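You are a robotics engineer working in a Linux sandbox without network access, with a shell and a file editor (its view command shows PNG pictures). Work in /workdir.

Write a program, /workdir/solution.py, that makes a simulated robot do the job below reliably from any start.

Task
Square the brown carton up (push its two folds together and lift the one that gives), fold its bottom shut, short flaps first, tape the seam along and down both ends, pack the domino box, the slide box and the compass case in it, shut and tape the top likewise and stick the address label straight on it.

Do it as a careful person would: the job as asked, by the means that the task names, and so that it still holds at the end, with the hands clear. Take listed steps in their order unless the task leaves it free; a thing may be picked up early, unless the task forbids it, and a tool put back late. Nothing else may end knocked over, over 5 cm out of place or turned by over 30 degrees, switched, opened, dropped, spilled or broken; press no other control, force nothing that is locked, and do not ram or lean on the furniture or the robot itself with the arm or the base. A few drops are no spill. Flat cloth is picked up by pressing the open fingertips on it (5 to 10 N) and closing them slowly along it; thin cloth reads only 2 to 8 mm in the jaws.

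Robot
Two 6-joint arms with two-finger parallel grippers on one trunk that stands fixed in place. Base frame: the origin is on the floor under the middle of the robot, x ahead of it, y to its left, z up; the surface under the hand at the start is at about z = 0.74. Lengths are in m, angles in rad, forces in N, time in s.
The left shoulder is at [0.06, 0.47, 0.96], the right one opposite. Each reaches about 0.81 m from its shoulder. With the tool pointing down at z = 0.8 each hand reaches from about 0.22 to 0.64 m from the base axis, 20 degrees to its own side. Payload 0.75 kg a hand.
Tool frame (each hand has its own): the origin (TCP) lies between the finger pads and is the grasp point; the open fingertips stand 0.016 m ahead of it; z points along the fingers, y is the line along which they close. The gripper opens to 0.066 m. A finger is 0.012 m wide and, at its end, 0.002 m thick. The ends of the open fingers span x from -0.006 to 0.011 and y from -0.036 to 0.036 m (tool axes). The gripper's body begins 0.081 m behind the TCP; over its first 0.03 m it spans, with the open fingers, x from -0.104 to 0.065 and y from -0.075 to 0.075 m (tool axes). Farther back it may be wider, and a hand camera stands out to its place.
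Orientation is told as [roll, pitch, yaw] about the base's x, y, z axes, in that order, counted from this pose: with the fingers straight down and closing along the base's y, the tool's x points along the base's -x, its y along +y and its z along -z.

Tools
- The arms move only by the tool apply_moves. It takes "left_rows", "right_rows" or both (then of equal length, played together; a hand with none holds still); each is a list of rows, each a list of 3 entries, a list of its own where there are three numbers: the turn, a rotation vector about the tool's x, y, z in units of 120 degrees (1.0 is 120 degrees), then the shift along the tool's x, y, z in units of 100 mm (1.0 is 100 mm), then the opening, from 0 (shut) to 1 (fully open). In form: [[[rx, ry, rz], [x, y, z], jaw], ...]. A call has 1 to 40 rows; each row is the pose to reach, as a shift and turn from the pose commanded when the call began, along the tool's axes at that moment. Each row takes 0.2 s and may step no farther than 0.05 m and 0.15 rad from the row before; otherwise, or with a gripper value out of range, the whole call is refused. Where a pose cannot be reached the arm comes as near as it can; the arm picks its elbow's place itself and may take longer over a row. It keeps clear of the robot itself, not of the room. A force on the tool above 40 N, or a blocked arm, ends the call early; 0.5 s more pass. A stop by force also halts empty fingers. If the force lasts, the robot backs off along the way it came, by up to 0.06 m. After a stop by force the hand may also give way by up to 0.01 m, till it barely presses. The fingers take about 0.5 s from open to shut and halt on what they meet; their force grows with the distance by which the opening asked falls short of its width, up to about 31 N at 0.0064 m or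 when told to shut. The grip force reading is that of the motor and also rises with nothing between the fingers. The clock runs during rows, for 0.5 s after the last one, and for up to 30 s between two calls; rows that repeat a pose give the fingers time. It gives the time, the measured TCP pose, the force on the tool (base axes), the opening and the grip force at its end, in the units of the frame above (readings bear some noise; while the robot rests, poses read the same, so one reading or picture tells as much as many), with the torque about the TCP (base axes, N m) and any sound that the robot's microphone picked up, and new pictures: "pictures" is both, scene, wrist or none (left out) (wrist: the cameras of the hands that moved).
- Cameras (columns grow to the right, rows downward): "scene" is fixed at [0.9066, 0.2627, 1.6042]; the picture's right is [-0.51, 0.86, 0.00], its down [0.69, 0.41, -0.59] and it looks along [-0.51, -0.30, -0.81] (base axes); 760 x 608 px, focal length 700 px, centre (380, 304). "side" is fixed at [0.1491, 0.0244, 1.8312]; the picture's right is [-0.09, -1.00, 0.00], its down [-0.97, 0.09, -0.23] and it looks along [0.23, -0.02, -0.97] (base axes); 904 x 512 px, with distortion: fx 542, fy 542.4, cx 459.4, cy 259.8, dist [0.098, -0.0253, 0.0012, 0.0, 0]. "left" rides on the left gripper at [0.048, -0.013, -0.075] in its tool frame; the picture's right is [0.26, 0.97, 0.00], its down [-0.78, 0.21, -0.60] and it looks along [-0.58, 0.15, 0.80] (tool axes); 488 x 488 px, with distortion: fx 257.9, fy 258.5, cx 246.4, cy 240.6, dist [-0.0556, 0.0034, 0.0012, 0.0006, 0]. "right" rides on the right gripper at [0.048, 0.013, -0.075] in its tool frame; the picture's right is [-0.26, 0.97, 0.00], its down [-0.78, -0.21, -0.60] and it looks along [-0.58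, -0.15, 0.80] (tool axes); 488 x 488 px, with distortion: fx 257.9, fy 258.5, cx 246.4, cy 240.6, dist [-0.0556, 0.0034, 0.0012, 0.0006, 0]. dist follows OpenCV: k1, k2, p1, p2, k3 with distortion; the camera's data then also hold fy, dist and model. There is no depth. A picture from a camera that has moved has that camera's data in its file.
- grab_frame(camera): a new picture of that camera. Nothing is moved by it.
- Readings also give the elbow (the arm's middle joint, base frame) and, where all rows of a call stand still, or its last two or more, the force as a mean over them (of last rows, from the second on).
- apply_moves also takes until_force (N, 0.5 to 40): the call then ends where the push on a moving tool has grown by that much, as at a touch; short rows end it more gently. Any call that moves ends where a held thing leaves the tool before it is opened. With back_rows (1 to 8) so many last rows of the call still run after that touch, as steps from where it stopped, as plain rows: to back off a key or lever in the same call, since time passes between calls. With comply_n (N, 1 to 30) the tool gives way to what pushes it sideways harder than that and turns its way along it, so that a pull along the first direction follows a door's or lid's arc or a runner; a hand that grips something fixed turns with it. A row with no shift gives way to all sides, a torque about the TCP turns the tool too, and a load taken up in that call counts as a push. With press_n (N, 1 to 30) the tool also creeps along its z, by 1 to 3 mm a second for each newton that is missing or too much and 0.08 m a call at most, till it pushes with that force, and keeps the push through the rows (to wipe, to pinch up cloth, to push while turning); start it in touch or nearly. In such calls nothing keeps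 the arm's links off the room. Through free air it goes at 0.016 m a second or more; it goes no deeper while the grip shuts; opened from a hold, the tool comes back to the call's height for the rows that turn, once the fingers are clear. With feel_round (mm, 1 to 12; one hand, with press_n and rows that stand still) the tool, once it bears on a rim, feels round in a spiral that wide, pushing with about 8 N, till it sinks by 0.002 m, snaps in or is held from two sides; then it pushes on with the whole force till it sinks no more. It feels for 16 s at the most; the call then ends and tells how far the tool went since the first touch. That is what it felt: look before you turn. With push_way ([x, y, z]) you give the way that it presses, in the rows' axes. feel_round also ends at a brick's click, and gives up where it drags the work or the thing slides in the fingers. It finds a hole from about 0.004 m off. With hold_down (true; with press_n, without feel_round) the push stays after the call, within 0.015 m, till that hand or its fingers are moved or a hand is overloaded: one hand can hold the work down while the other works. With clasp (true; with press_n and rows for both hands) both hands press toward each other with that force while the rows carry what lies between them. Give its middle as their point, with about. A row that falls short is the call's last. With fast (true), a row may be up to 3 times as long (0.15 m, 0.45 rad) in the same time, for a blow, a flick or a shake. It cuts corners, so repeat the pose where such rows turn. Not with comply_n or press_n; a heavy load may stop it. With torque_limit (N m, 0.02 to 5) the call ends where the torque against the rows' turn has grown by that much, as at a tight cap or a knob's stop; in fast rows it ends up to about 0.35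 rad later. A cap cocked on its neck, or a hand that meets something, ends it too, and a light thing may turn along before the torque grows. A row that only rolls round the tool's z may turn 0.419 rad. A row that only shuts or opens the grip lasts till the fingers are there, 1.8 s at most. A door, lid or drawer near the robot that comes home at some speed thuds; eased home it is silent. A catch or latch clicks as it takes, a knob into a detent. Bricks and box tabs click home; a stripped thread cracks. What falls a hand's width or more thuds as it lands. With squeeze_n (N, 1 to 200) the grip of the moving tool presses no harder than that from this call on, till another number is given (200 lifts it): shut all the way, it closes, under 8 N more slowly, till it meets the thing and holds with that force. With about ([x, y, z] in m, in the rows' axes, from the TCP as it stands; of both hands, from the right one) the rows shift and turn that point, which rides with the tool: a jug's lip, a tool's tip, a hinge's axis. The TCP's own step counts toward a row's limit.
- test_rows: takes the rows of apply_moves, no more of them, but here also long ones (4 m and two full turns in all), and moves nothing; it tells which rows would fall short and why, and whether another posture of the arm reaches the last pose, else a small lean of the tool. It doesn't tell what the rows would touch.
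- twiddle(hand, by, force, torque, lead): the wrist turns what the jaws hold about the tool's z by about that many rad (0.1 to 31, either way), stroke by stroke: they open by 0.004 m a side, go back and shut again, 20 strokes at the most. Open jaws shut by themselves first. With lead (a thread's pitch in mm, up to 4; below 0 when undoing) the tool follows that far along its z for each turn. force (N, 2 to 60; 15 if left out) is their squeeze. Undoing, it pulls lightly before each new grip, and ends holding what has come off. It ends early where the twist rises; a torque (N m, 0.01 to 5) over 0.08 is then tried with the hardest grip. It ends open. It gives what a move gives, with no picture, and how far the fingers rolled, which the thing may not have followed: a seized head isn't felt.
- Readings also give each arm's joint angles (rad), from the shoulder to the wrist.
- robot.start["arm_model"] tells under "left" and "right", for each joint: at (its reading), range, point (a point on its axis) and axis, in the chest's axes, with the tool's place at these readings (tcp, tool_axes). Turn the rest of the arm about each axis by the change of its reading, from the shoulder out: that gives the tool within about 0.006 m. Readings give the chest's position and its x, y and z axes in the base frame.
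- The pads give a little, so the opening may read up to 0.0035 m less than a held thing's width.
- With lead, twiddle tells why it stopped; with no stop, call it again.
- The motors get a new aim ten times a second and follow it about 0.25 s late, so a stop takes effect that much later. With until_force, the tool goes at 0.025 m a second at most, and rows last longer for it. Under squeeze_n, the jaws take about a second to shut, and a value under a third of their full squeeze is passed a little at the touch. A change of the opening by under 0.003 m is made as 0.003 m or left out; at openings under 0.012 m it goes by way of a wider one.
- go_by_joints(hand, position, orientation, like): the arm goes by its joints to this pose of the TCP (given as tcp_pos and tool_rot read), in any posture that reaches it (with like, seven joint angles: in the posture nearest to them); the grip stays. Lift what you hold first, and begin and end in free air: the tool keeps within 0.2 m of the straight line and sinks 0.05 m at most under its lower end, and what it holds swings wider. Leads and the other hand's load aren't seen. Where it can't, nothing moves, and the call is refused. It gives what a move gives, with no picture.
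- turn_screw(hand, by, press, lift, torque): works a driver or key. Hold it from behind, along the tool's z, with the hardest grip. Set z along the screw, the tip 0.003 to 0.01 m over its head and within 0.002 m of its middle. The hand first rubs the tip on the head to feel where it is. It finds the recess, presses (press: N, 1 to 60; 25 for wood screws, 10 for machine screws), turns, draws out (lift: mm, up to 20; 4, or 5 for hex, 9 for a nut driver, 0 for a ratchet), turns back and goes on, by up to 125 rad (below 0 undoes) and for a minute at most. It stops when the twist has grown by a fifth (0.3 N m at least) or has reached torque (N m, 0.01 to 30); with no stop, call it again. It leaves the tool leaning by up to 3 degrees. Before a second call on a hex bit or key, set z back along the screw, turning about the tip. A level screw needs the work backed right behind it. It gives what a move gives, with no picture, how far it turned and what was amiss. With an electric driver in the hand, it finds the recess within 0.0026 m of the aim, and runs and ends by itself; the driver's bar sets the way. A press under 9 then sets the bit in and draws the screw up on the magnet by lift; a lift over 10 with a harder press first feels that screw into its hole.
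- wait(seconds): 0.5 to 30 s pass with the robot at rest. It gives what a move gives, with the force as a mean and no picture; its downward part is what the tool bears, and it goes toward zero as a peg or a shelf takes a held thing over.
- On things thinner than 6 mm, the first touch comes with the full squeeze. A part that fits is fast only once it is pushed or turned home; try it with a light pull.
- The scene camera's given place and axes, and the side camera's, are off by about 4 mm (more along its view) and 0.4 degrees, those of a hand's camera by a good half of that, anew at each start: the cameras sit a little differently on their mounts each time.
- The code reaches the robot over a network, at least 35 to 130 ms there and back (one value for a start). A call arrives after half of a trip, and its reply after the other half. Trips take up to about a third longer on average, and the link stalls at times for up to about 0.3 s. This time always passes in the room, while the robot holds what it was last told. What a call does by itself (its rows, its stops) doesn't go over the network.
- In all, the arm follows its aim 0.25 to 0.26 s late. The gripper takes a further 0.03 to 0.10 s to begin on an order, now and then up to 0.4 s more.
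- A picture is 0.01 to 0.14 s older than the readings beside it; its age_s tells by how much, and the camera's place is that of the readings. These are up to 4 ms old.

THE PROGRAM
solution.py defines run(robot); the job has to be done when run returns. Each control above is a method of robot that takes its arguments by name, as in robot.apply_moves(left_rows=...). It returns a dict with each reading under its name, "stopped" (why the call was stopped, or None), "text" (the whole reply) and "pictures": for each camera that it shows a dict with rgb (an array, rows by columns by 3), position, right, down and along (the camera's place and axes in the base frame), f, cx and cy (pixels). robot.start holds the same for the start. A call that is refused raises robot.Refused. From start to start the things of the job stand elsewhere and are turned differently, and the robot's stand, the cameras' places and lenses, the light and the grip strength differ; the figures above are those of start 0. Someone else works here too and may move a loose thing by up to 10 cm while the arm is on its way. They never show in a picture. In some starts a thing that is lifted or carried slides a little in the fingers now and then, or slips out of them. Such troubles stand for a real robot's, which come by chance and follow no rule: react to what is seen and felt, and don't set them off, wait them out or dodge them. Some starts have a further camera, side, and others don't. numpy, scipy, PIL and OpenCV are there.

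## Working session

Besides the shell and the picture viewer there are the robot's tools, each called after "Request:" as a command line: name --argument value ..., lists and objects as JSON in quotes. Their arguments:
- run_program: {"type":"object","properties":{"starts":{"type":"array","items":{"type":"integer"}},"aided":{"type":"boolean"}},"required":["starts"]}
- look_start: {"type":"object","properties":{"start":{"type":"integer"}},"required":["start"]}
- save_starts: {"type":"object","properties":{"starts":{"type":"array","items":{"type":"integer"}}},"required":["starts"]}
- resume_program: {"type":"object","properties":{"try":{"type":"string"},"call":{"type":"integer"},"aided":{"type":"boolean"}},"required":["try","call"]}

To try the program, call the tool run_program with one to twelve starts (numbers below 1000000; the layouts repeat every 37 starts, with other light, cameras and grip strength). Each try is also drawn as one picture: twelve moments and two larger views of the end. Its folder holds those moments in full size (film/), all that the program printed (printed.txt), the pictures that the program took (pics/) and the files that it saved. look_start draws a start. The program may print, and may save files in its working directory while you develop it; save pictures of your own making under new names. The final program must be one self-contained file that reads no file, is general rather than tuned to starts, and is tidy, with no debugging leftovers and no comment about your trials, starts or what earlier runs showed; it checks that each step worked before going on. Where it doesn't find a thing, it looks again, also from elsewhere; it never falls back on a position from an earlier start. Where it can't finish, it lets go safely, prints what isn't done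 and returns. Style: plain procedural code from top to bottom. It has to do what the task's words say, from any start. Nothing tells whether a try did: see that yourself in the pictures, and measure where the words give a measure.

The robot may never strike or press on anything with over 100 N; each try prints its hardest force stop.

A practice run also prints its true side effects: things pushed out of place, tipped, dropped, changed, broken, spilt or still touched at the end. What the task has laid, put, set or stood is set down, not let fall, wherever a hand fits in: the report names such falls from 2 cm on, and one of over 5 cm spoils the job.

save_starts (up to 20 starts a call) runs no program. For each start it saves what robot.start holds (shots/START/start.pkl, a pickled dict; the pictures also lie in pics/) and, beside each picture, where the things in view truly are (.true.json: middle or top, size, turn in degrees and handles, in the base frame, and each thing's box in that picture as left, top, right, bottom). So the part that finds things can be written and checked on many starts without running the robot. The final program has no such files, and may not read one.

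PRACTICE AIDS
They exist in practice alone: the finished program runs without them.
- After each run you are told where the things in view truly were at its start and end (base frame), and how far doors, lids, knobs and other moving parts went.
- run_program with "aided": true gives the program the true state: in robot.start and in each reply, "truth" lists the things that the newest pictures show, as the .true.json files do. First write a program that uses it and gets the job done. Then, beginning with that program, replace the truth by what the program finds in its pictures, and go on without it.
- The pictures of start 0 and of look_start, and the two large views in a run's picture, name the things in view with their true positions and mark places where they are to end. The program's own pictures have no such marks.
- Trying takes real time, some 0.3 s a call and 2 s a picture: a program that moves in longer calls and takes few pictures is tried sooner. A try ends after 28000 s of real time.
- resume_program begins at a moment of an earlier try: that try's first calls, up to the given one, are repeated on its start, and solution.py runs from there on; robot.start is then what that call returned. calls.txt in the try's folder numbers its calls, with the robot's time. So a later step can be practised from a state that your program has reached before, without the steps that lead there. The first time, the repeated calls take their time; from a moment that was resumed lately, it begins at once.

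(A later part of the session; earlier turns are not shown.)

View /workdir/tmp/v.jpg

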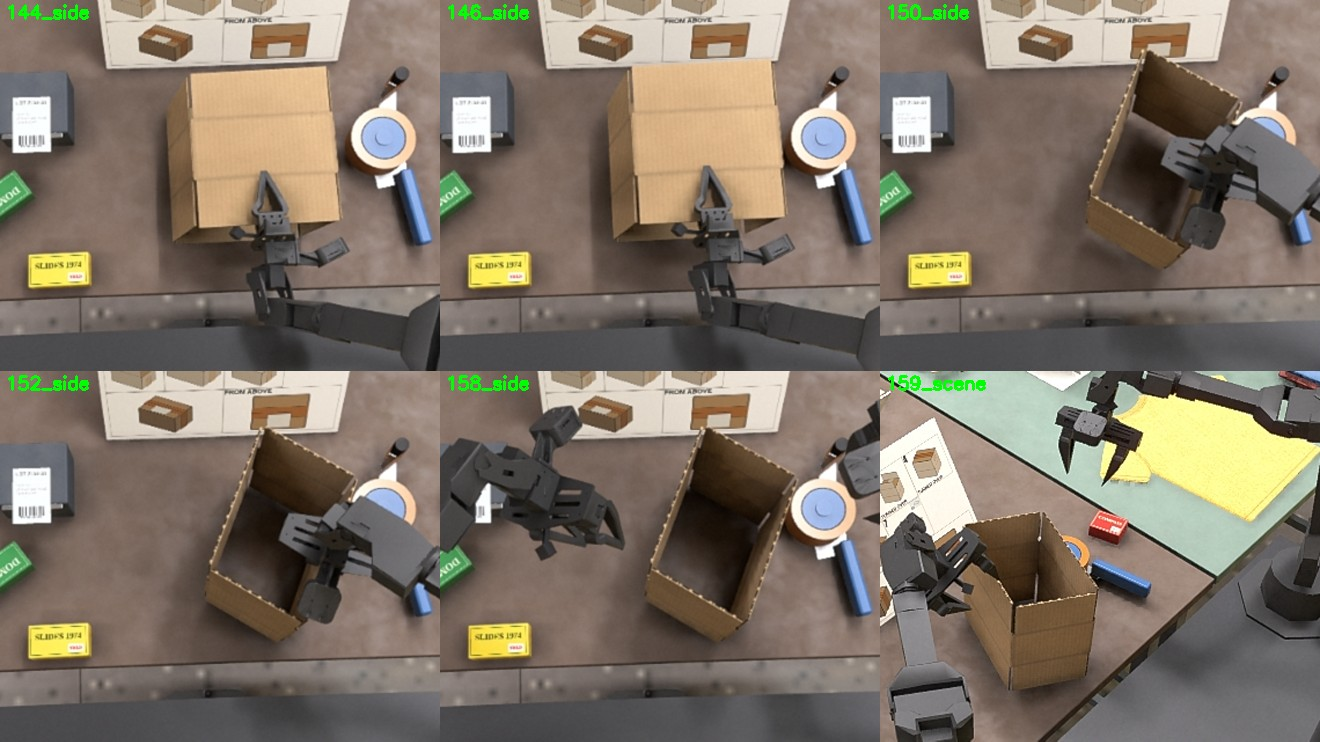

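```bash
cd /workdir/dev; ls; wc -l p*.py dev_rt.py; cat p1_base.py
```

```text
build.py
calib.py
calib2.py
calres.pkl
dev_rt.py
dry.py
e1.py
e2.py
e3.py
e4.py
e5.py
go.sh
lg.sh
lib0.py
mont.py
off.py
p1_base.py
p2_see.py
p3_plan.py
p4_start.py
p5_carton.py
pm.sh
servo.py
sim.py
t1.py
t2.py
t3.py
t4.py
t5.py
t6.py
t7.py
t8.py
vis.py
x1.py
x2.py
x3.py
x4.py
x5.py
x6.py
x7.py
x8.py
x9.py
  318 p1_base.py
  376 p2_see.py
  144 p3_plan.py
   53 p4_start.py
  127 p5_carton.py
   54 dev_rt.py
 1072 total
"""Set up, pack, tape and label the brown carton."""
import cv2
import numpy as np
from scipy.ndimage import map_coordinates
from scipy.sparse.csgraph import dijkstra
from scipy.spatial.distance import cdist
from scipy.spatial.transform import Rotation

TABLE = 0.74
X, Y, Z = np.eye(3)
DOWN = np.diag([-1.0, 1.0, -1.0])
HANDS = ('left', 'right')
SIGN = {'left': -1.0, 'right': 1.0}

# What the program knows: commands, calibration and where things are.
S = {'cmd': {}, 'aim': {}, 'way': {}, 'force': {}, 'jaw': {}, 'cal': {}, 'gain': {}, 'mount': {}, 'things': {}, 'load': {},
     'point': {}, 'weight': {}}
LINK = {}


class Failed(Exception):
    """A step that can't be finished."""


# ---------------------------------------------------------------- geometry

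def unit(v):
    v = np.asarray(v, float)
    return v / np.linalg.norm(v)


def turn(vector):
    return cv2.Rodrigues(np.asarray(vector, float))[0]


def rot(axis, degrees):
    return turn(unit(axis) * np.radians(degrees))


def pose(p=(0, 0, 0), R=np.eye(3)):
    T = np.eye(4)
    T[:3, :3] = R
    T[:3, 3] = p
    return T


def small(x):
    """Pose from a shift and a rotation vector."""
    return pose(x[:3], turn(x[3:6]))


def planar(x, y, yaw, z=TABLE):
    return pose([x, y, z], turn([0, 0, yaw]))


def yaw_of(T):
    return np.arctan2(T[1, 0], T[0, 0])


def wrap(angle):
    return (angle + np.pi) % (2 * np.pi) - np.pi


def inv(T):
    return pose(-T[:3, :3].T @ T[:3, 3], T[:3, :3].T)


def apply(T, points):
    return np.asarray(points, float) @ T[:3, :3].T + T[:3, 3]


def shifted(T, d):
    return pose(T[:3, 3] + d, T[:3, :3])


def frame(z, y):
    """Axes with the given z, and y as near as can be to the given one."""
    z = unit(z)
    y = unit(np.asarray(y, float) - z * np.dot(y, z))
    return np.column_stack([np.cross(y, z), y, z])


def tip(p, R):
    """Tool pose that puts the middle between the fingertips at p."""
    return pose(np.asarray(p, float) - R @ [0.002, 0, 0.016], R)


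def lattice(xs, ys, z, count=24):
    return np.stack(np.meshgrid(np.linspace(*xs, count), np.linspace(*ys, count), [z]), -1).reshape(-1, 3)


def rotvec(R):
    return Rotation.from_matrix(R).as_rotvec()


def between(A, B, t):
    R = A[:3, :3] @ turn(t * rotvec(A[:3, :3].T @ B[:3, :3]))
    return pose(A[:3, 3] + t * (B[:3, 3] - A[:3, 3]), R)


def gap(A, B):
    cos = (np.trace(A[:3, :3].T @ B[:3, :3]) - 1) / 2
    return np.linalg.norm(A[:3, 3] - B[:3, 3]), np.arccos(np.clip(cos, -1, 1))


# -------------------------------------------------------------- kinematics

LIMITS = np.array([[-3.054, 3.054], [-1.815, 1.222], [0.035, 3.107],
                   [-3.054, 3.054], [-1.833, 2.199], [-3.054, 3.054]])
LINKS = np.array([[0, 0, 0], [0, 0, 0], [0.0595, 0, 0.3], [0, 0, 0.2], [0, 0, 0.1], [0, 0, 0.1997]])
STIFFNESS = np.array([70, 270, 240, 80, 120, 6.0])
FRICTION = np.array([0.0016, 0.0130, 0.0068, 0.002, 0.002, 0.002])
# An arm's calibration: joint offsets (6), base pose (6), camera mount (6).
ARM_PRIOR = np.r_[np.radians([1, 1, 1, 3, 3, 3]), [0.007] * 3, np.radians([0.8, 0.8, 0.01]),
                  [0.002] * 3, np.radians([0.25] * 3)]
NOMINAL = np.zeros(18)


def shoulder(hand, cal):
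    return shifted(small(cal[6:12]), [0.06, -0.47 * SIGN[hand], 0.96])


def chain(hand, q, cal=None):
    """Frames of the six links; the last is the tool's."""
    cal = S['cal'][hand] if cal is None else cal
    T, frames = shoulder(hand, cal), []
    for j, angle in enumerate(q + cal[:6]):
        T = T @ pose(LINKS[j], turn(angle * (Y if j in (1, 2, 4) else SIGN[hand] * Z)))
        frames.append(T)
    return frames


def fk(hand, q, cal=None):
    return chain(hand, q, cal)[-1]


def postures(hand, T, cal=None):
    """Joint readings for a tool pose: none, or one for each way the wrist can bend."""
    cal = S['cal'][hand] if cal is None else cal
    s, T = SIGN[hand], inv(shoulder(hand, cal)) @ T
    w = T[:3, 3] - LINKS[5, 2] * T[:3, 2]
    upper, lower, crank = np.hypot(0.3, 0.0595), 0.3, np.arctan2(0.0595, 0.3)
    cos = (w @ w - upper ** 2 - lower ** 2) / (2 * upper * lower)
    if abs(cos) > 1:
        return []
    waist, bend = np.arctan2(w[1], w[0]), np.arccos(cos)
    lift = np.arctan2(np.hypot(w[0], w[1]), w[2]) - np.arctan2(lower * np.sin(bend), upper + lower * cos) - crank
    M = (turn(waist * Z) @ turn((lift + bend + crank) * Y)).T @ T[:3, :3]
    pitch = np.arccos(np.clip(M[2, 2], -1, 1))
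    return [wrap(np.array([s * waist, lift, bend + crank, s * np.arctan2(k * M[1, 2], k * M[0, 2]), k * pitch,
                           s * np.arctan2(k * M[2, 1], -k * M[2, 0])]) - cal[:6]) for k in (1, -1)]


def margin(q):
    """How far the joints are from their ends and from a stretched elbow."""
    return min(np.min(q - LIMITS[:, 0]), np.min(LIMITS[:, 1] - q), q[2] - 0.36)


def nearest(hand, T, like, cal=None):
    found = [q for q in postures(hand, T, cal) if margin(q) > 0.02]
    return min(found, key=lambda q: np.abs(q - like).sum()) if found else None


def sag(hand, q):
    """How far gravity pulls the joints from their command."""
    F = chain(hand, q, NOMINAL)
    masses = [(1, 0.8, apply(F[1], [0.04, 0, 0.2])), (2, 0.32, apply(F[2], [0, 0, 0.1])),
              (2, 0.41, apply(F[3], [0, 0, 0.05])), (2, 0.7, apply(F[4], [0, 0, 0.1]))]
    out = np.zeros(6)
    for j in (1, 2):
        out[j] = 0.0026 * sum(F[j][:3, 1] @ np.cross(c - F[j][:3, 3], -9.81 * m * Z) for k, m, c in masses if k >= j)
    return out


def lead(hand, q, force):
    """How far the command has to lie ahead of the joints to bear the load and to push with this force."""
    F = chain(hand, q)
    middle, weight = S['weight'].get(hand, (np.zeros(3), 0))
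    points = apply(F[5], [S['point'].get(hand, [0, 0, 0.016]), middle])
    axes = [T[:3, 1] if j in (1, 2, 4) else SIGN[hand] * T[:3, 2] for j, T in enumerate(F)]
    return np.array([axis @ np.cross(points - T[:3, 3], [force, weight * Z]).sum(0) for axis, T in zip(axes, F)]) / STIFFNESS


def read_pose(hand, reply):
    return pose(reply[hand + '_tcp_pos'], Rotation.from_euler('xyz', reply[hand + '_tool_rot']).as_matrix() @ DOWN)


def joints(hand):
    """The joint readings, refined by the finer reading of the tool's place."""
    q = np.delete(LINK['last'][hand + '_joint angles'], 2)
    fine = min(postures(hand, read_pose(hand, LINK['last']), NOMINAL) or [q], key=lambda p: np.abs(p - q).sum())
    return fine if np.abs(fine - q).max() < 0.01 else q


def tool(hand):
    """Where the tool truly is."""
    return fk(hand, joints(hand))


def aimed(hand):
    """Where the tool was last sent."""
    return fk(hand, S['aim'][hand])


def width(hand):
    return LINK['last'][hand + '_width']


# ------------------------------------------------------------------ motion

def call(name, **args):
    reply = getattr(LINK['robot'], name)(**args)
    if name != 'grab_frame':
        LINK['last'] = reply
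    after_call(name, reply)  # DEV
    return reply


def resync(hand, q=None):
    """Give the arm a command that is known exactly: this posture, or to stay where it is."""
    q = joints(hand) if q is None else q
    T = fk(hand, q - sag(hand, q), NOMINAL)
    call('go_by_joints', hand=hand, position=T[:3, 3].tolist(), like=np.insert(q, 2, 0).tolist(),
         orientation=Rotation.from_matrix(T[:3, :3] @ DOWN).as_euler('xyz').tolist())
    S['cmd'][hand], S['aim'][hand], S['way'][hand], S['force'][hand] = T, q, np.zeros(6), np.zeros(3)


def follow(hand, poses, start=None):
    """Joint path through the poses, or None if the arm can't follow them."""
    q, path = S['aim'][hand] if start is None else start, []
    for T in poses:
        new = nearest(hand, T, q)
        if new is None or np.abs(new - q).max() > 0.9:
            return None
        q = new
        path.append(q)
    return path


def subdivide(ways, step, angle, rows=1):
    """Cut the hands' way points into common small steps."""
    out = {hand: [] for hand in ways}
    for k in range(max(len(way) for way in ways.values()) - 1):
        legs = {hand: (way[min(k, len(way) - 1)], way[min(k + 1, len(way) - 1)]) for hand, way in ways.items()}
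        sizes = [gap(*leg) for leg in legs.values()]
        n = int(max(rows, *(np.ceil(max(d / step, a / angle) - 1e-6) for d, a in sizes)))
        for hand, leg in legs.items():
            out[hand] += [between(*leg, (i + 1) / n) for i in range(n)]
    return out


def play(paths, jaws=None, rest=0, forces=None, **options):
    """Run joint paths, one row for each point, making up for sag and friction and adding the forces to push with."""
    jaws, forces = jaws or {}, forces or {}
    poses, openings = {}, {}
    for hand, path in paths.items():
        poses[hand], q, way = [], S['aim'][hand], S['way'][hand]
        before = S['force'][hand]
        S['force'][hand] = np.asarray(forces.get(hand, before), float)
        ahead = q + lead(hand, q, before)
        for k, q in enumerate(path):
            behind, ahead = ahead, q + lead(hand, q, before + (S['force'][hand] - before) * (k + 1) / len(path))
            way = np.clip(way + (ahead - behind) / 0.002, -1, 1)
            poses[hand].append(fk(hand, ahead - sag(hand, q) + way * FRICTION, NOMINAL))
        poses[hand] += poses[hand][-1:] * rest
        S['aim'][hand], S['way'][hand] = q, way
        openings[hand] = np.resize(jaws.get(hand, S['jaw'][hand]), len(path)).tolist()
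        openings[hand] += openings[hand][-1:] * rest
        S['jaw'][hand] = openings[hand][-1]
    for i in range(0, len(next(iter(poses.values()))), 40):
        args = dict(options)
        for hand in paths:
            steps = [inv(S['cmd'][hand]) @ T for T in poses[hand][i:i + 40]]
            args[hand + '_rows'] = [[(rotvec(D[:3, :3]) / np.radians(120)).tolist(), (10 * D[:3, 3]).tolist(), jaw]
                                    for D, jaw in zip(steps, openings[hand][i:i + 40])]
            S['cmd'][hand] = poses[hand][i:i + 40][-1]
        reply = call('apply_moves', **args)
        if reply['stopped'] or 'out of reach' in reply['text']:
            for hand in paths:
                resync(hand)
            return False
    return True


def move(left=None, right=None, jaws=None, step=0.03, angle=0.11, rest=0, forces=None, rows=1, **options):
    """Move the hands in straight lines through one pose or a list of poses each."""
    goals = {'left': left, 'right': right}
    ways = {}
    for hand in HANDS:
        if goals[hand] is not None or hand in (jaws or {}) or hand in (forces or {}):
            goal = aimed(hand) if goals[hand] is None else goals[hand]
            ways[hand] = [aimed(hand)] + (goal if isinstance(goal, list) else [goal])
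    paths = {hand: follow(hand, poses) for hand, poses in subdivide(ways, step, angle, rows).items()}
    for hand, path in paths.items():
        if path is None:
            raise Failed('the %s arm does not reach' % hand)
    return play(paths, jaws, rest, forces, **options)


def swing(goals, jaws=None, speed=1.0):
    """Move by joints, through one posture or a list of postures for each hand."""
    ways = {hand: [S['aim'][hand]] + (goal if isinstance(goal, list) else [goal]) for hand, goal in goals.items()}
    paths = {hand: [] for hand in goals}
    for k in range(max(len(way) for way in ways.values()) - 1):
        legs = {hand: (way[min(k, len(way) - 1)], way[min(k + 1, len(way) - 1)]) for hand, way in ways.items()}
        n = 1
        for hand, (a, b) in legs.items():
            poses = [fk(hand, a + t * (b - a)) for t in np.linspace(0, 1, 9)]
            d, r = 8 * np.max([gap(A, B) for A, B in zip(poses, poses[1:])], 0)
            n = max(n, int(np.ceil(max(d / 0.033, r / 0.115, np.abs(b - a).max() / 0.2) / speed)))
        for hand, (a, b) in legs.items():
            paths[hand] += [a + (i + 1) / n * (b - a) for i in range(n)]
    return play(paths, jaws)


def grip(rest=3, **jaws):
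    return move(jaws=jaws, rest=rest)
```

```bash
cd /workdir/dev; cat p3_plan.py p4_start.py p5_carton.py dev_rt.py go.sh build.py
```

```text
# ---------------------------------------------------------------- planning

FURNITURE = [(pose([0.7, 0, TABLE - 0.1]), np.array([0.6, 1.2, 0.1])),
             (pose([0, 0, 0.73]), np.array([0.175, 0.7, 0.1]))]


def obstacles(skip=()):
    """Poses and half sizes of the blocks that the arms keep off."""
    blocks = [] if 'table' in skip else list(FURNITURE)
    for name, (poses, halves) in S['things'].items():
        if name not in skip:
            blocks += zip(poses, halves)
    return np.array([T for T, _ in blocks]), np.array([half for _, half in blocks])


def distances(centres, radii, blocks):
    poses, halves = blocks
    d = np.abs(np.einsum('nbi,bij->nbj', centres[:, None] - poses[:, :3, 3], poses[:, :3, :3])) - halves
    return np.linalg.norm(np.maximum(d, 0), axis=2) + np.minimum(d.max(2), 0) - radii[:, None]


def loaded_balls(hand, q, jaw=None):
    centres, radii = arm_balls(hand, q, 0.066 * (S['jaw'][hand] if jaw is None else jaw))
    if hand in S['load']:
        load = S['load'][hand]
        return np.vstack([centres, apply(fk(hand, q), load[:, :3])]), np.r_[radii, load[:, 3]]
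    return centres, radii


def clearance(hand, q, blocks, jaw=None, other=None, first=0):
    """Least distance of an arm, from its ball number `first` on, to the blocks and the other arm's balls."""
    centres, radii = loaded_balls(hand, q, jaw)
    least = distances(centres[first:], radii[first:], blocks).min()
    if other is not None:
        least = min(least, np.min(cdist(centres, other[0]) - radii[:, None] - other[1]) - 0.005)
    return least


def other_arm(hand):
    other = HANDS[hand == 'left']
    return loaded_balls(other, S['aim'][other])


def travel(hand, goal, jaw=None, room=0.02, skip=()):
    """Bring an arm to a posture on a way that is clear of everything known."""
    start, blocks, other = S['aim'][hand], obstacles(skip), other_arm(hand)
    wide = max(S['jaw'][hand], jaw or 0)
    nodes = [start, goal]
    ends = [clearance(hand, q, blocks, wide, other) for q in nodes]
    for q in (start, goal):
        T = fk(hand, q)
        for way in (Z, -T[:3, 2], unit(Z - X), unit(Z - SIGN[hand] * Y)):
            nodes += [nearest(hand, shifted(T, d * way), q) for d in (0.04, 0.09, 0.16)]
    rng = np.random.default_rng(0)
    for t in rng.random(40):
        nodes.append(np.r_[rng.uniform([-0.2, -0.7, 0.7], [1.1, 0.3, 1.9]), (start + t * (goal - start))[3:]])
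    nodes = np.array(nodes[:2] + [q for q in nodes[2:] if q is not None and clearance(hand, q, blocks, wide, other) > room])

    def free(a, b):
        count = int(np.max(np.abs(b - a) * [40, 40, 35, 15, 18, 10])) + 2
        for t in np.linspace(0, 1, count + 1)[1:-1]:
            q = a + t * (b - a)
            need = min(room, *(end - 0.002 + 0.05 * np.abs(q - node).max() for end, node in zip(ends, nodes)))
            if clearance(hand, q, blocks, wide, other) < need:
                return False
        return True

    cost, checked = cdist(*[nodes * [2, 2, 2, 1, 1, 0.5]] * 2) + 0.1, set()
    while True:
        lengths, before = dijkstra(cost, indices=0, return_predecessors=True)
        if np.isinf(lengths[1]):
            raise Failed('no clear way for the %s arm' % hand)
        way = [1]
        while way[0] != 0:
            way.insert(0, before[way[0]])
        for leg in zip(way, way[1:]):
            if leg not in checked and not free(*nodes[list(leg)]):
                cost[leg] = 0
                break
            checked.add(leg)
        else:
            break
    if not swing({hand: list(nodes[way[1:]])}, None if jaw is None else {hand: jaw}):
        raise Failed('the %s arm was stopped on its way' % hand)
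    if np.abs(joints(hand) - goal).max() > 0.3:
        log('POSTURE', joints(hand), goal)  # DEV
        resync(hand, goal)


def reach(hand, T, jaw=None, **options):
    """Travel to a tool pose, in the posture nearest to the present one."""
    q = nearest(hand, T, S['aim'][hand])
    if q is None:
        raise Failed('the %s arm does not reach' % hand)
    travel(hand, q, jaw, **options)


def park(*hands):
    for hand in hands or HANDS:
        travel(hand, np.array([0.15, -0.35, 1.65, 0, 1.6, 0.15]), None if hand in S['load'] else 1)


def camera_on(hand, eye, target, up):
    """Tool pose that lets the hand's camera look from eye at target, seen above the fingers."""
    camera = pose(eye, frame(np.asarray(target) - eye, -np.asarray(up, float)) @ rot(X, -14))
    return camera @ inv(S['mount'][hand])


def settle(within=0.0015, tries=3, **goals):
    """Correct the commands until the hands truly are at these poses."""
    for _ in range(tries):
        errors = {hand: T[:3, 3] - tool(hand)[:3, 3] for hand, T in goals.items()}
        fixes = {hand: shifted(aimed(hand), np.clip(e, -0.01, 0.01)) for hand, e in errors.items() if np.abs(e).max() > within}
        if not fixes:
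            break
        move(**fixes)


def rate(hand, poses, blocks, jaw, other=None, first=0):
    """The best joint path through the poses, with a mark for its room to the joints' ends and to the blocks."""
    best = (-np.inf, None)
    for start in postures(hand, poses[0]):
        path = follow(hand, poses, start)
        if path is not None:
            joint_room = min(0.4, *(min(margin(q), abs(q[4]) - 0.1) for q in path))
            room = min(0.4, *(20 * clearance(hand, q, blocks, jaw, other, first) for q in path))
            effort = 0.02 * np.abs(path[0] - S['aim'][hand]).max() + 0.15 * (start[4] < 0)
            best = max(best, (min(joint_room, room) + 0.1 * (joint_room + room) - effort, path), key=lambda b: b[0])
    return best


def watch(target, hands=HANDS, distance=0.36):
    """Bring the hands' cameras to where they see the target from their own sides."""
    for hand in hands:
        blocks, other, options = obstacles(), other_arm(hand), []
        for side in (55, 75, 95):
            for height in (35, 50):
                way = rot(Z, SIGN[hand] * side) @ rot(Y, height) @ -X
                for up in (-Z, unit(-Z - X), -X):
                    T = camera_on(hand, target + distance * way, target, up)
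                    options.append(rate(hand, [T], blocks, 1, other))
        travel(hand, max(options, key=lambda o: o[0])[1][0], 1)


# -------------------------------------------------------------- getting ready

def begin(robot):
    LINK.update(robot=robot, last=robot.start)
    for name, picture in robot.start['pictures'].items():
        S['cal'][name] = np.zeros(18 if name in HANDS else 6)
    for hand in HANDS:
        S['mount'][hand] = view(hand, robot.start['pictures'][hand])['told']
        S['jaw'][hand] = 1.0
        resync(hand)
    S['things']['board'] = ([pose([0.74, 0, 0.84], rot(Y, 30))], [np.array([0.07, 0.4, 0.2])])
    S['things']['unknown'] = ([pose([0.5, 0, TABLE])], [np.array([0.3, 0.7, 0.08])])


def survey_postures(hand, target, count):
    """Postures that show the target to the hand's camera and differ as much as can be."""
    rng, blocks, other, found = np.random.default_rng(1), obstacles(), other_arm(hand), []
    while len(found) < 150:
        eye = target + rng.uniform([-0.2, -0.22, 0.17], [0.12, 0.22, 0.36])
        T = camera_on(hand, eye, target + rng.uniform(-0.05, 0.05, 3) * [1, 1, 0], rng.normal(size=3))
        found += [q for q in postures(hand, T) if margin(q) > 0.2 and q[4] > 0.35 and abs(q[3]) < 1.7
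                  and clearance(hand, q, blocks, 1, other) > 0.025]
    found = np.array(found)
    spaced = found / found.std(0)
    chosen = [0]
    while len(chosen) < count:
        chosen.append(cdist(spaced, spaced[chosen]).min(1).argmax())
    return sorted(found[chosen], key=lambda q: q[5] + q[3])


def learn_arms():
    """Find the flat carton and calibrate both arms and all cameras on it."""
    park()
    fixed = look(*fixed_cameras())
    place = find_flat_carton(fixed)
    views = list(fixed)
    face = apply(planar(*place[:3]), lattice((-0.14, 0.14), (-0.08, 0.08), 0.008))
    for v in fixed:
        balance([v], face, CARD_COLOUR)
    for hand in HANDS:
        own = []
        for q in survey_postures(hand, np.r_[place[:2], TABLE], 11):
            travel(hand, q)
            own += look(hand)
        park(hand)
        balance(own, face, CARD_COLOUR)
        views += own
    places, spread, counts = calibrate([views], [place[:3]], [40, 30, 20, 10, 5, 3, 3])
    log(place, places, counts.T, *[np.r_[np.degrees(S['cal'][h][:6]), S['cal'][h][6:9] * 1000] for h in HANDS], sep='\n')  # DEV
    S['flat'] = places[0]
    return views


# ------------------------------------------------------- moving the carton

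BOTTOM_UP, UPRIGHT = np.eye(3), rot(X, 180)


def note_carton(T, shape=None):
    S['carton'] = T
    if shape is not None:
        S['shape'] = np.array(shape, float)
    S['things']['carton'] = (plates(T, S['shape']), PLATES)


def on_table(T, lift=0.0, shape=None):
    lowest = block_corners(plates(T, S['shape'] if shape is None else shape), PLATES)[..., 2].min()
    return shifted(T, (TABLE + lift - lowest) * Z)


def fit_carton(views, doubt, reach=0.12):
    """Find the carton near where it should be, and its shape within the doubt (degrees) about each angle."""
    T = S['carton']
    solids = block_corners(plates(T, S['shape']), PLATES) - np.r_[T[:2, 3], TABLE]
    fixed = [v for v in views if v['name'] not in HANDS]
    votes = [colour_votes(v, is_card) for v in fixed]
    x, y, yaw, match = search(fixed, votes, solids, T[:2, 3], reach, np.radians(np.arange(-40, 41, 4)), 0.005)
    T = pose([x, y, T[2, 3]], turn(yaw * Z) @ T[:3, :3])

    def placed(x):
        return pose(T[:3, 3] + x[:3], turn(x[3:6]) @ T[:3, :3])

    sigma = np.r_[0.01, 0.01, 0.001, 0.004, 0.004, 0.06, np.radians(doubt)]
    x, spread, counts = refine(views, lambda x: plates(placed(x), x[6:]), carton_outline,
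                               np.r_[np.zeros(6), S['shape']], sigma, [16, 12, 8, 5, 3, 3])
    note_carton(placed(x), x[6:])
    report_carton(views, match, spread, counts)  # DEV
    return counts[:, 0].sum() / max(1, counts[:, 1].sum())


def find_carton(doubt=(6,) + (5,) * 8):
    watch(S['carton'][:3, 3])
    return fit_carton(look(*fixed_cameras(), *HANDS), doubt)


def on_wall(wall, spot, azimuth, slope, roll):
    """Tool pose, in the carton's frame, that sets both fingertips on a wall, where the spot faces it."""
    face = wall @ pose([*(spot @ wall[:3, :2]), CARD / 2], rot(Z, azimuth))
    R = frame(rot(Y, 90 - slope) @ -Z, roll * Y)
    return face @ tip([0, 0, 0.0055 * np.cos(np.radians(slope))], R)


def carry(goal, walls, push=7, lift=0.025):
    """Clasp the carton between both hands by two walls (the left hand's first) and set it down in another pose."""
    start, shape = S['carton'], S['shape'].copy()
    square = np.r_[np.pi / 2, shape[1:]]
    steps = int(gap(start, goal)[1] / 0.25) + 3
    way = [start] + [on_table(between(start, goal, t), lift) for t in np.linspace(0, 1, steps)] + [on_table(goal, -0.001)]
    spot = np.clip(0.2 * start[2, :3], -0.035, 0.035) * [1, 1, 0.2]
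    before, after = plates(np.eye(4), shape), plates(np.eye(4), square)
    blocks, poses, normals = obstacles(['carton']), {}, {}
    for hand, wall in zip(HANDS, walls):
        options = []
        for hold in [(spot, azimuth, slope, roll) for azimuth in range(0, 360, 15) for slope in (40, 50, 60) for roll in (1, -1)]:
            path = [shifted(start @ on_wall(before[wall], *hold), 0.02 * start[:3, :3] @ before[wall, :3, 2]),
                    start @ on_wall(before[wall], *hold)] + [T @ on_wall(after[wall], *hold) for T in way[1:]]
            path.append(shifted(path[-1], 0.03 * goal[:3, :3] @ after[wall, :3, 2]))
            if max(T[2, 2] for T in path) < -0.2:
                mark, joints_path = rate(hand, path, blocks, 0.85)
                if joints_path is not None:
                    own = clearance(hand, joints_path[1], (plates(start, shape), PLATES), 0.85, first=14)
                    options.append((min(mark, 30 * own), joints_path[0], path, hold))
        mark, q, poses[hand], hold = max(options, key=lambda o: o[0], default=(-1, None, None, None))
        log('carry', hand, mark, hold)  # DEV
        if mark < 0.05:
            raise Failed('the %s arm can not turn the carton' % hand)
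        travel(hand, q, 0.85, 0.012)
        normals[hand] = after[wall, :3, 2]
    for k, T in enumerate(way):
        forces = {hand: -push * T[:3, :3] @ normals[hand] for hand in HANDS}
        if k == 0:
            move(*(poses[hand][1] for hand in HANDS), step=0.006)
        move(*(poses[hand][k + 1] for hand in HANDS), forces=forces, step=0.012, angle=0.06, rows=4)
    note_carton(on_table(goal), square)
    move(forces={hand: np.zeros(3) for hand in HANDS}, rows=4)
    move(*(poses[hand][-1] for hand in HANDS), step=0.01)


def hold_wall(wall, end, roll, depth=0.084):
    """Tool pose that pinches a wall through the open flap at one end (1: bottom, -1: top)."""
    return wall @ tip([0, end * (HEIGHT / 2 + FLAP - depth), 0], frame(-end * Y, roll * Z))


def shift_carton(goal, end, walls=(0, 2), lift=0.025):
    """Take the carton by a long wall with one hand and set it down in another pose."""
    start, shape = S['carton'], S['shape'].copy()
    square = np.r_[np.pi / 2, shape[1:]]
    before, after = plates(start, shape), plates(np.eye(4), square)
    blocks, options = obstacles(['carton']), []
    for wall, goal in [(wall, goal @ pose(R=rot(Z, half))) for wall in walls for half in (0, 180)]:
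        hanging = before[wall] @ inv(after[wall])
        steps = int(gap(hanging, goal)[1] / 0.25) + 3
        way = [on_table(between(hanging, goal, t), lift, square) for t in np.linspace(0, 1, steps)] + [on_table(goal, 0, square)]
        for hand in HANDS:
            for roll in (1, -1):
                path = [hold_wall(before[wall], end, roll, depth) for depth in (-0.015, 0.04, 0.084)]
                path += [hold_wall(T @ after[wall], end, roll) for T in way]
                path.append(hold_wall(way[-1] @ after[wall], end, roll, -0.02))
                options.append((*rate(hand, path, blocks, 0.5), hand, path, goal))
    mark, postures_, hand, path, goal = max(options, key=lambda o: o[0])
    log('shift', [round(o[0], 2) for o in options])  # DEV
    if mark < 0.05:
        raise Failed('no arm can move the carton')
    park(HANDS[hand == 'left'])
    travel(hand, postures_[0], 0.5, 0.012)
    move(**{hand: path[1:3]}, step=0.012)
    settle(**{hand: path[2]})
    grip(**{hand: 0})
    peek()  # DEV
    move(**{hand: path[3]}, step=0.01)
    peek()  # DEV
    move(**{hand: path[4:-2]}, step=0.015, angle=0.06)
    peek()  # DEV
    move(**{hand: path[-2]}, step=0.005)
    peek()  # DEV
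    note_carton(on_table(goal, 0, square), square)
    grip(**{hand: 0.4})
    move(**{hand: path[-1]}, step=0.012)

# ---- DEV runtime
import pickle, base64, time, traceback
np.set_printoptions(precision=4, suppress=True, linewidth=220)
def log(*a, **k):
    with open('log.txt', 'a') as f: print(*a, file=f, **k)
def after_call(name, r):
    S['n'] = S.get('n', 0) + 1
    if name != 'grab_frame': LINK['truth'] = {}
    if r.get('truth') is not None: LINK.setdefault('truth', {}).update({t['name']: t for t in r['truth']})
    if name == 'grab_frame': return
    s = '#%d t=%.0f' % (S['n'], r['time_s'])
    for h in HANDS:
        if h in S['aim'] and LINK.get('was' + h) is not S['aim'][h]:
            LINK['was' + h] = S['aim'][h]
            M, C = tool(h), aimed(h)
            LINK.setdefault('raw', []).append((h, joints(h), S['cmd'][h], r[h + '_wrist_force'], r[h + '_ft_torque'], S['aim'][h]))
            s += ' | %s %s e%s r%s F%s w%.1f' % (h[0], np.round(M[:3, 3], 3), np.round((M[:3, 3] - C[:3, 3]) * 1000).astype(int), np.round(np.degrees(rotvec(M[:3, :3] @ C[:3, :3].T)), 1), np.round(r[h + '_wrist_force']).astype(int), r[h + '_width'] * 1000)
    if r['stopped']: s += ' STOP ' + str(r['stopped'])[:110]
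    extra = [l for l in r['text'].split('\n') if not l.startswith(('stops so far', 'stopped in', 'left_', 'right_', 'chest', 'time_s', 'left joints', 'right joints'))]
    if not LINK.get('quiet') or r['stopped'] or extra: log(' '.join(s.split()), *extra)
def mark(name):
    log('== MARK', name, S.get('n', 0))
    S['last'] = {k: v for k, v in LINK['last'].items() if k not in ('pictures', 'truth')}
    pickle.dump(S, open('mark_%s.pkl' % name, 'wb'))
def show(*names):
    T = LINK.get('truth', {})
    now = lambda n: '%.0f' % T['brown carton ' + n]['now'] if 'brown carton ' + n in T else '?'
    for n, t in T.items():
        if any(k in n for k in names) and 'now' not in t and 'centre' in t and n != 'brown carton': log('     T', n, t['centre'], 'yaw', t['yaw'], 'tilt', t['tilt'], t['foot_top_z'])
    if 'carton' in names and T:
        t = T.get('brown carton')
        log('     C', *([t['centre'], 'yaw', t['yaw'], 'tilt', t['tilt']] if t else []), 'corner', now('left wall'), now('right wall'), *[e + ' ' + ','.join(now('%s %s flap' % (w, e)) for w in ('front', 'right', 'back', 'left')) for e in ('bottom', 'top')])
def peek(*names, cam='side'):
    v = look(cam); show('carton', *names); return v[0]
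def keep(name, x):
    LINK['kept'] = LINK.get('kept', 0) + 1
    pickle.dump(x, open('keep_%03d_%s.pkl' % (S.get('n', 0), name), 'wb'))
def true_carton():
    """carton frame from the truth: front wall's middle, and flap pivots"""
    T = LINK.get('truth', {}); g = lambda n: T.get('brown carton ' + n)
    out = {}
    for k, n in enumerate(['front', 'right', 'back', 'left']):
        for e, (end, off) in enumerate((('bottom', 4), ('top', 8))):
            t = g('%s %s flap' % (n, end))
            if t: out[off + k] = (np.array(t['centre']), t['now'])
    return out
def report_carton(views, match, spread, counts):
    T = S['carton']; P = plates(T, S['shape']); tr = true_carton()
    log('  FIT', np.round(T[:3, 3], 3), 'yaw %.1f' % np.degrees(yaw_of(T)), 'shape', np.round(np.degrees(S['shape'])).astype(int), 'match %.2f' % match, 'edges', ' '.join('%d/%d' % tuple(c) for c in counts))
    if tr:
        E = np.array([P[k][:3, 3] - c for k, (c, a) in tr.items()]) * 1000
        log('      err mean', np.round(E.mean(0), 1), 'max dev', np.round(np.abs(E - E.mean(0)).max(0), 1)); show('carton')
    keep('fit', dict(views=[{k: (x.astype(np.float16) if k == 'rgb' else x) for k, x in v.items() if k != 'soft'} for v in views], T=T, shape=S['shape'], truth=LINK.get('truth')))
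#!/bin/bash
cd /workdir/dev; python3 dry.py "$@"; python3 build.py $1 $2 $3
"""build.py EXP [RUN MARK]: solution.py from the parts, an experiment and a saved state"""
import sys, glob, base64, pickle, zlib
d='/workdir/dev/'
src=''.join(open(f).read() for f in sorted(glob.glob(d+'p[0-9]*.py')))+open(d+'dev_rt.py').read()+'\n\n'+open(d+sys.argv[1]).read()
blob=None
if len(sys.argv)>2:
    run=glob.glob('/workdir/runs/%s_*'%sys.argv[2])[0] if '_' not in sys.argv[2] else '/workdir/runs/'+sys.argv[2]
    raw=open(run+'/mark_%s.pkl'%sys.argv[3],'rb').read(); blob=base64.b64encode(zlib.compress(raw)).decode()
    print('resume',run.split('/')[-1],'call',pickle.loads(raw)['n'])
src+='''

RESUME = %r
def run(robot):
    import zlib
    try:
        if RESUME:
            S.update(pickle.loads(zlib.decompress(base64.b64decode(RESUME)))); LINK.update(robot=robot, last=robot.start)
            for h in HANDS: S['force'].setdefault(h, np.zeros(3))
            if 'left_tcp_pos' not in robot.start: LINK['last'] = S['last']
        else: begin(robot)
        experiment(robot)
    except Exception:
        log(traceback.format_exc()); print(traceback.format_exc()[-600:])
    pickle.dump(LINK.get('raw'), open('raw.pkl', 'wb'))
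''' % blob
compile(src,'s','exec'); open('/workdir/solution.py','w').write(src)
```

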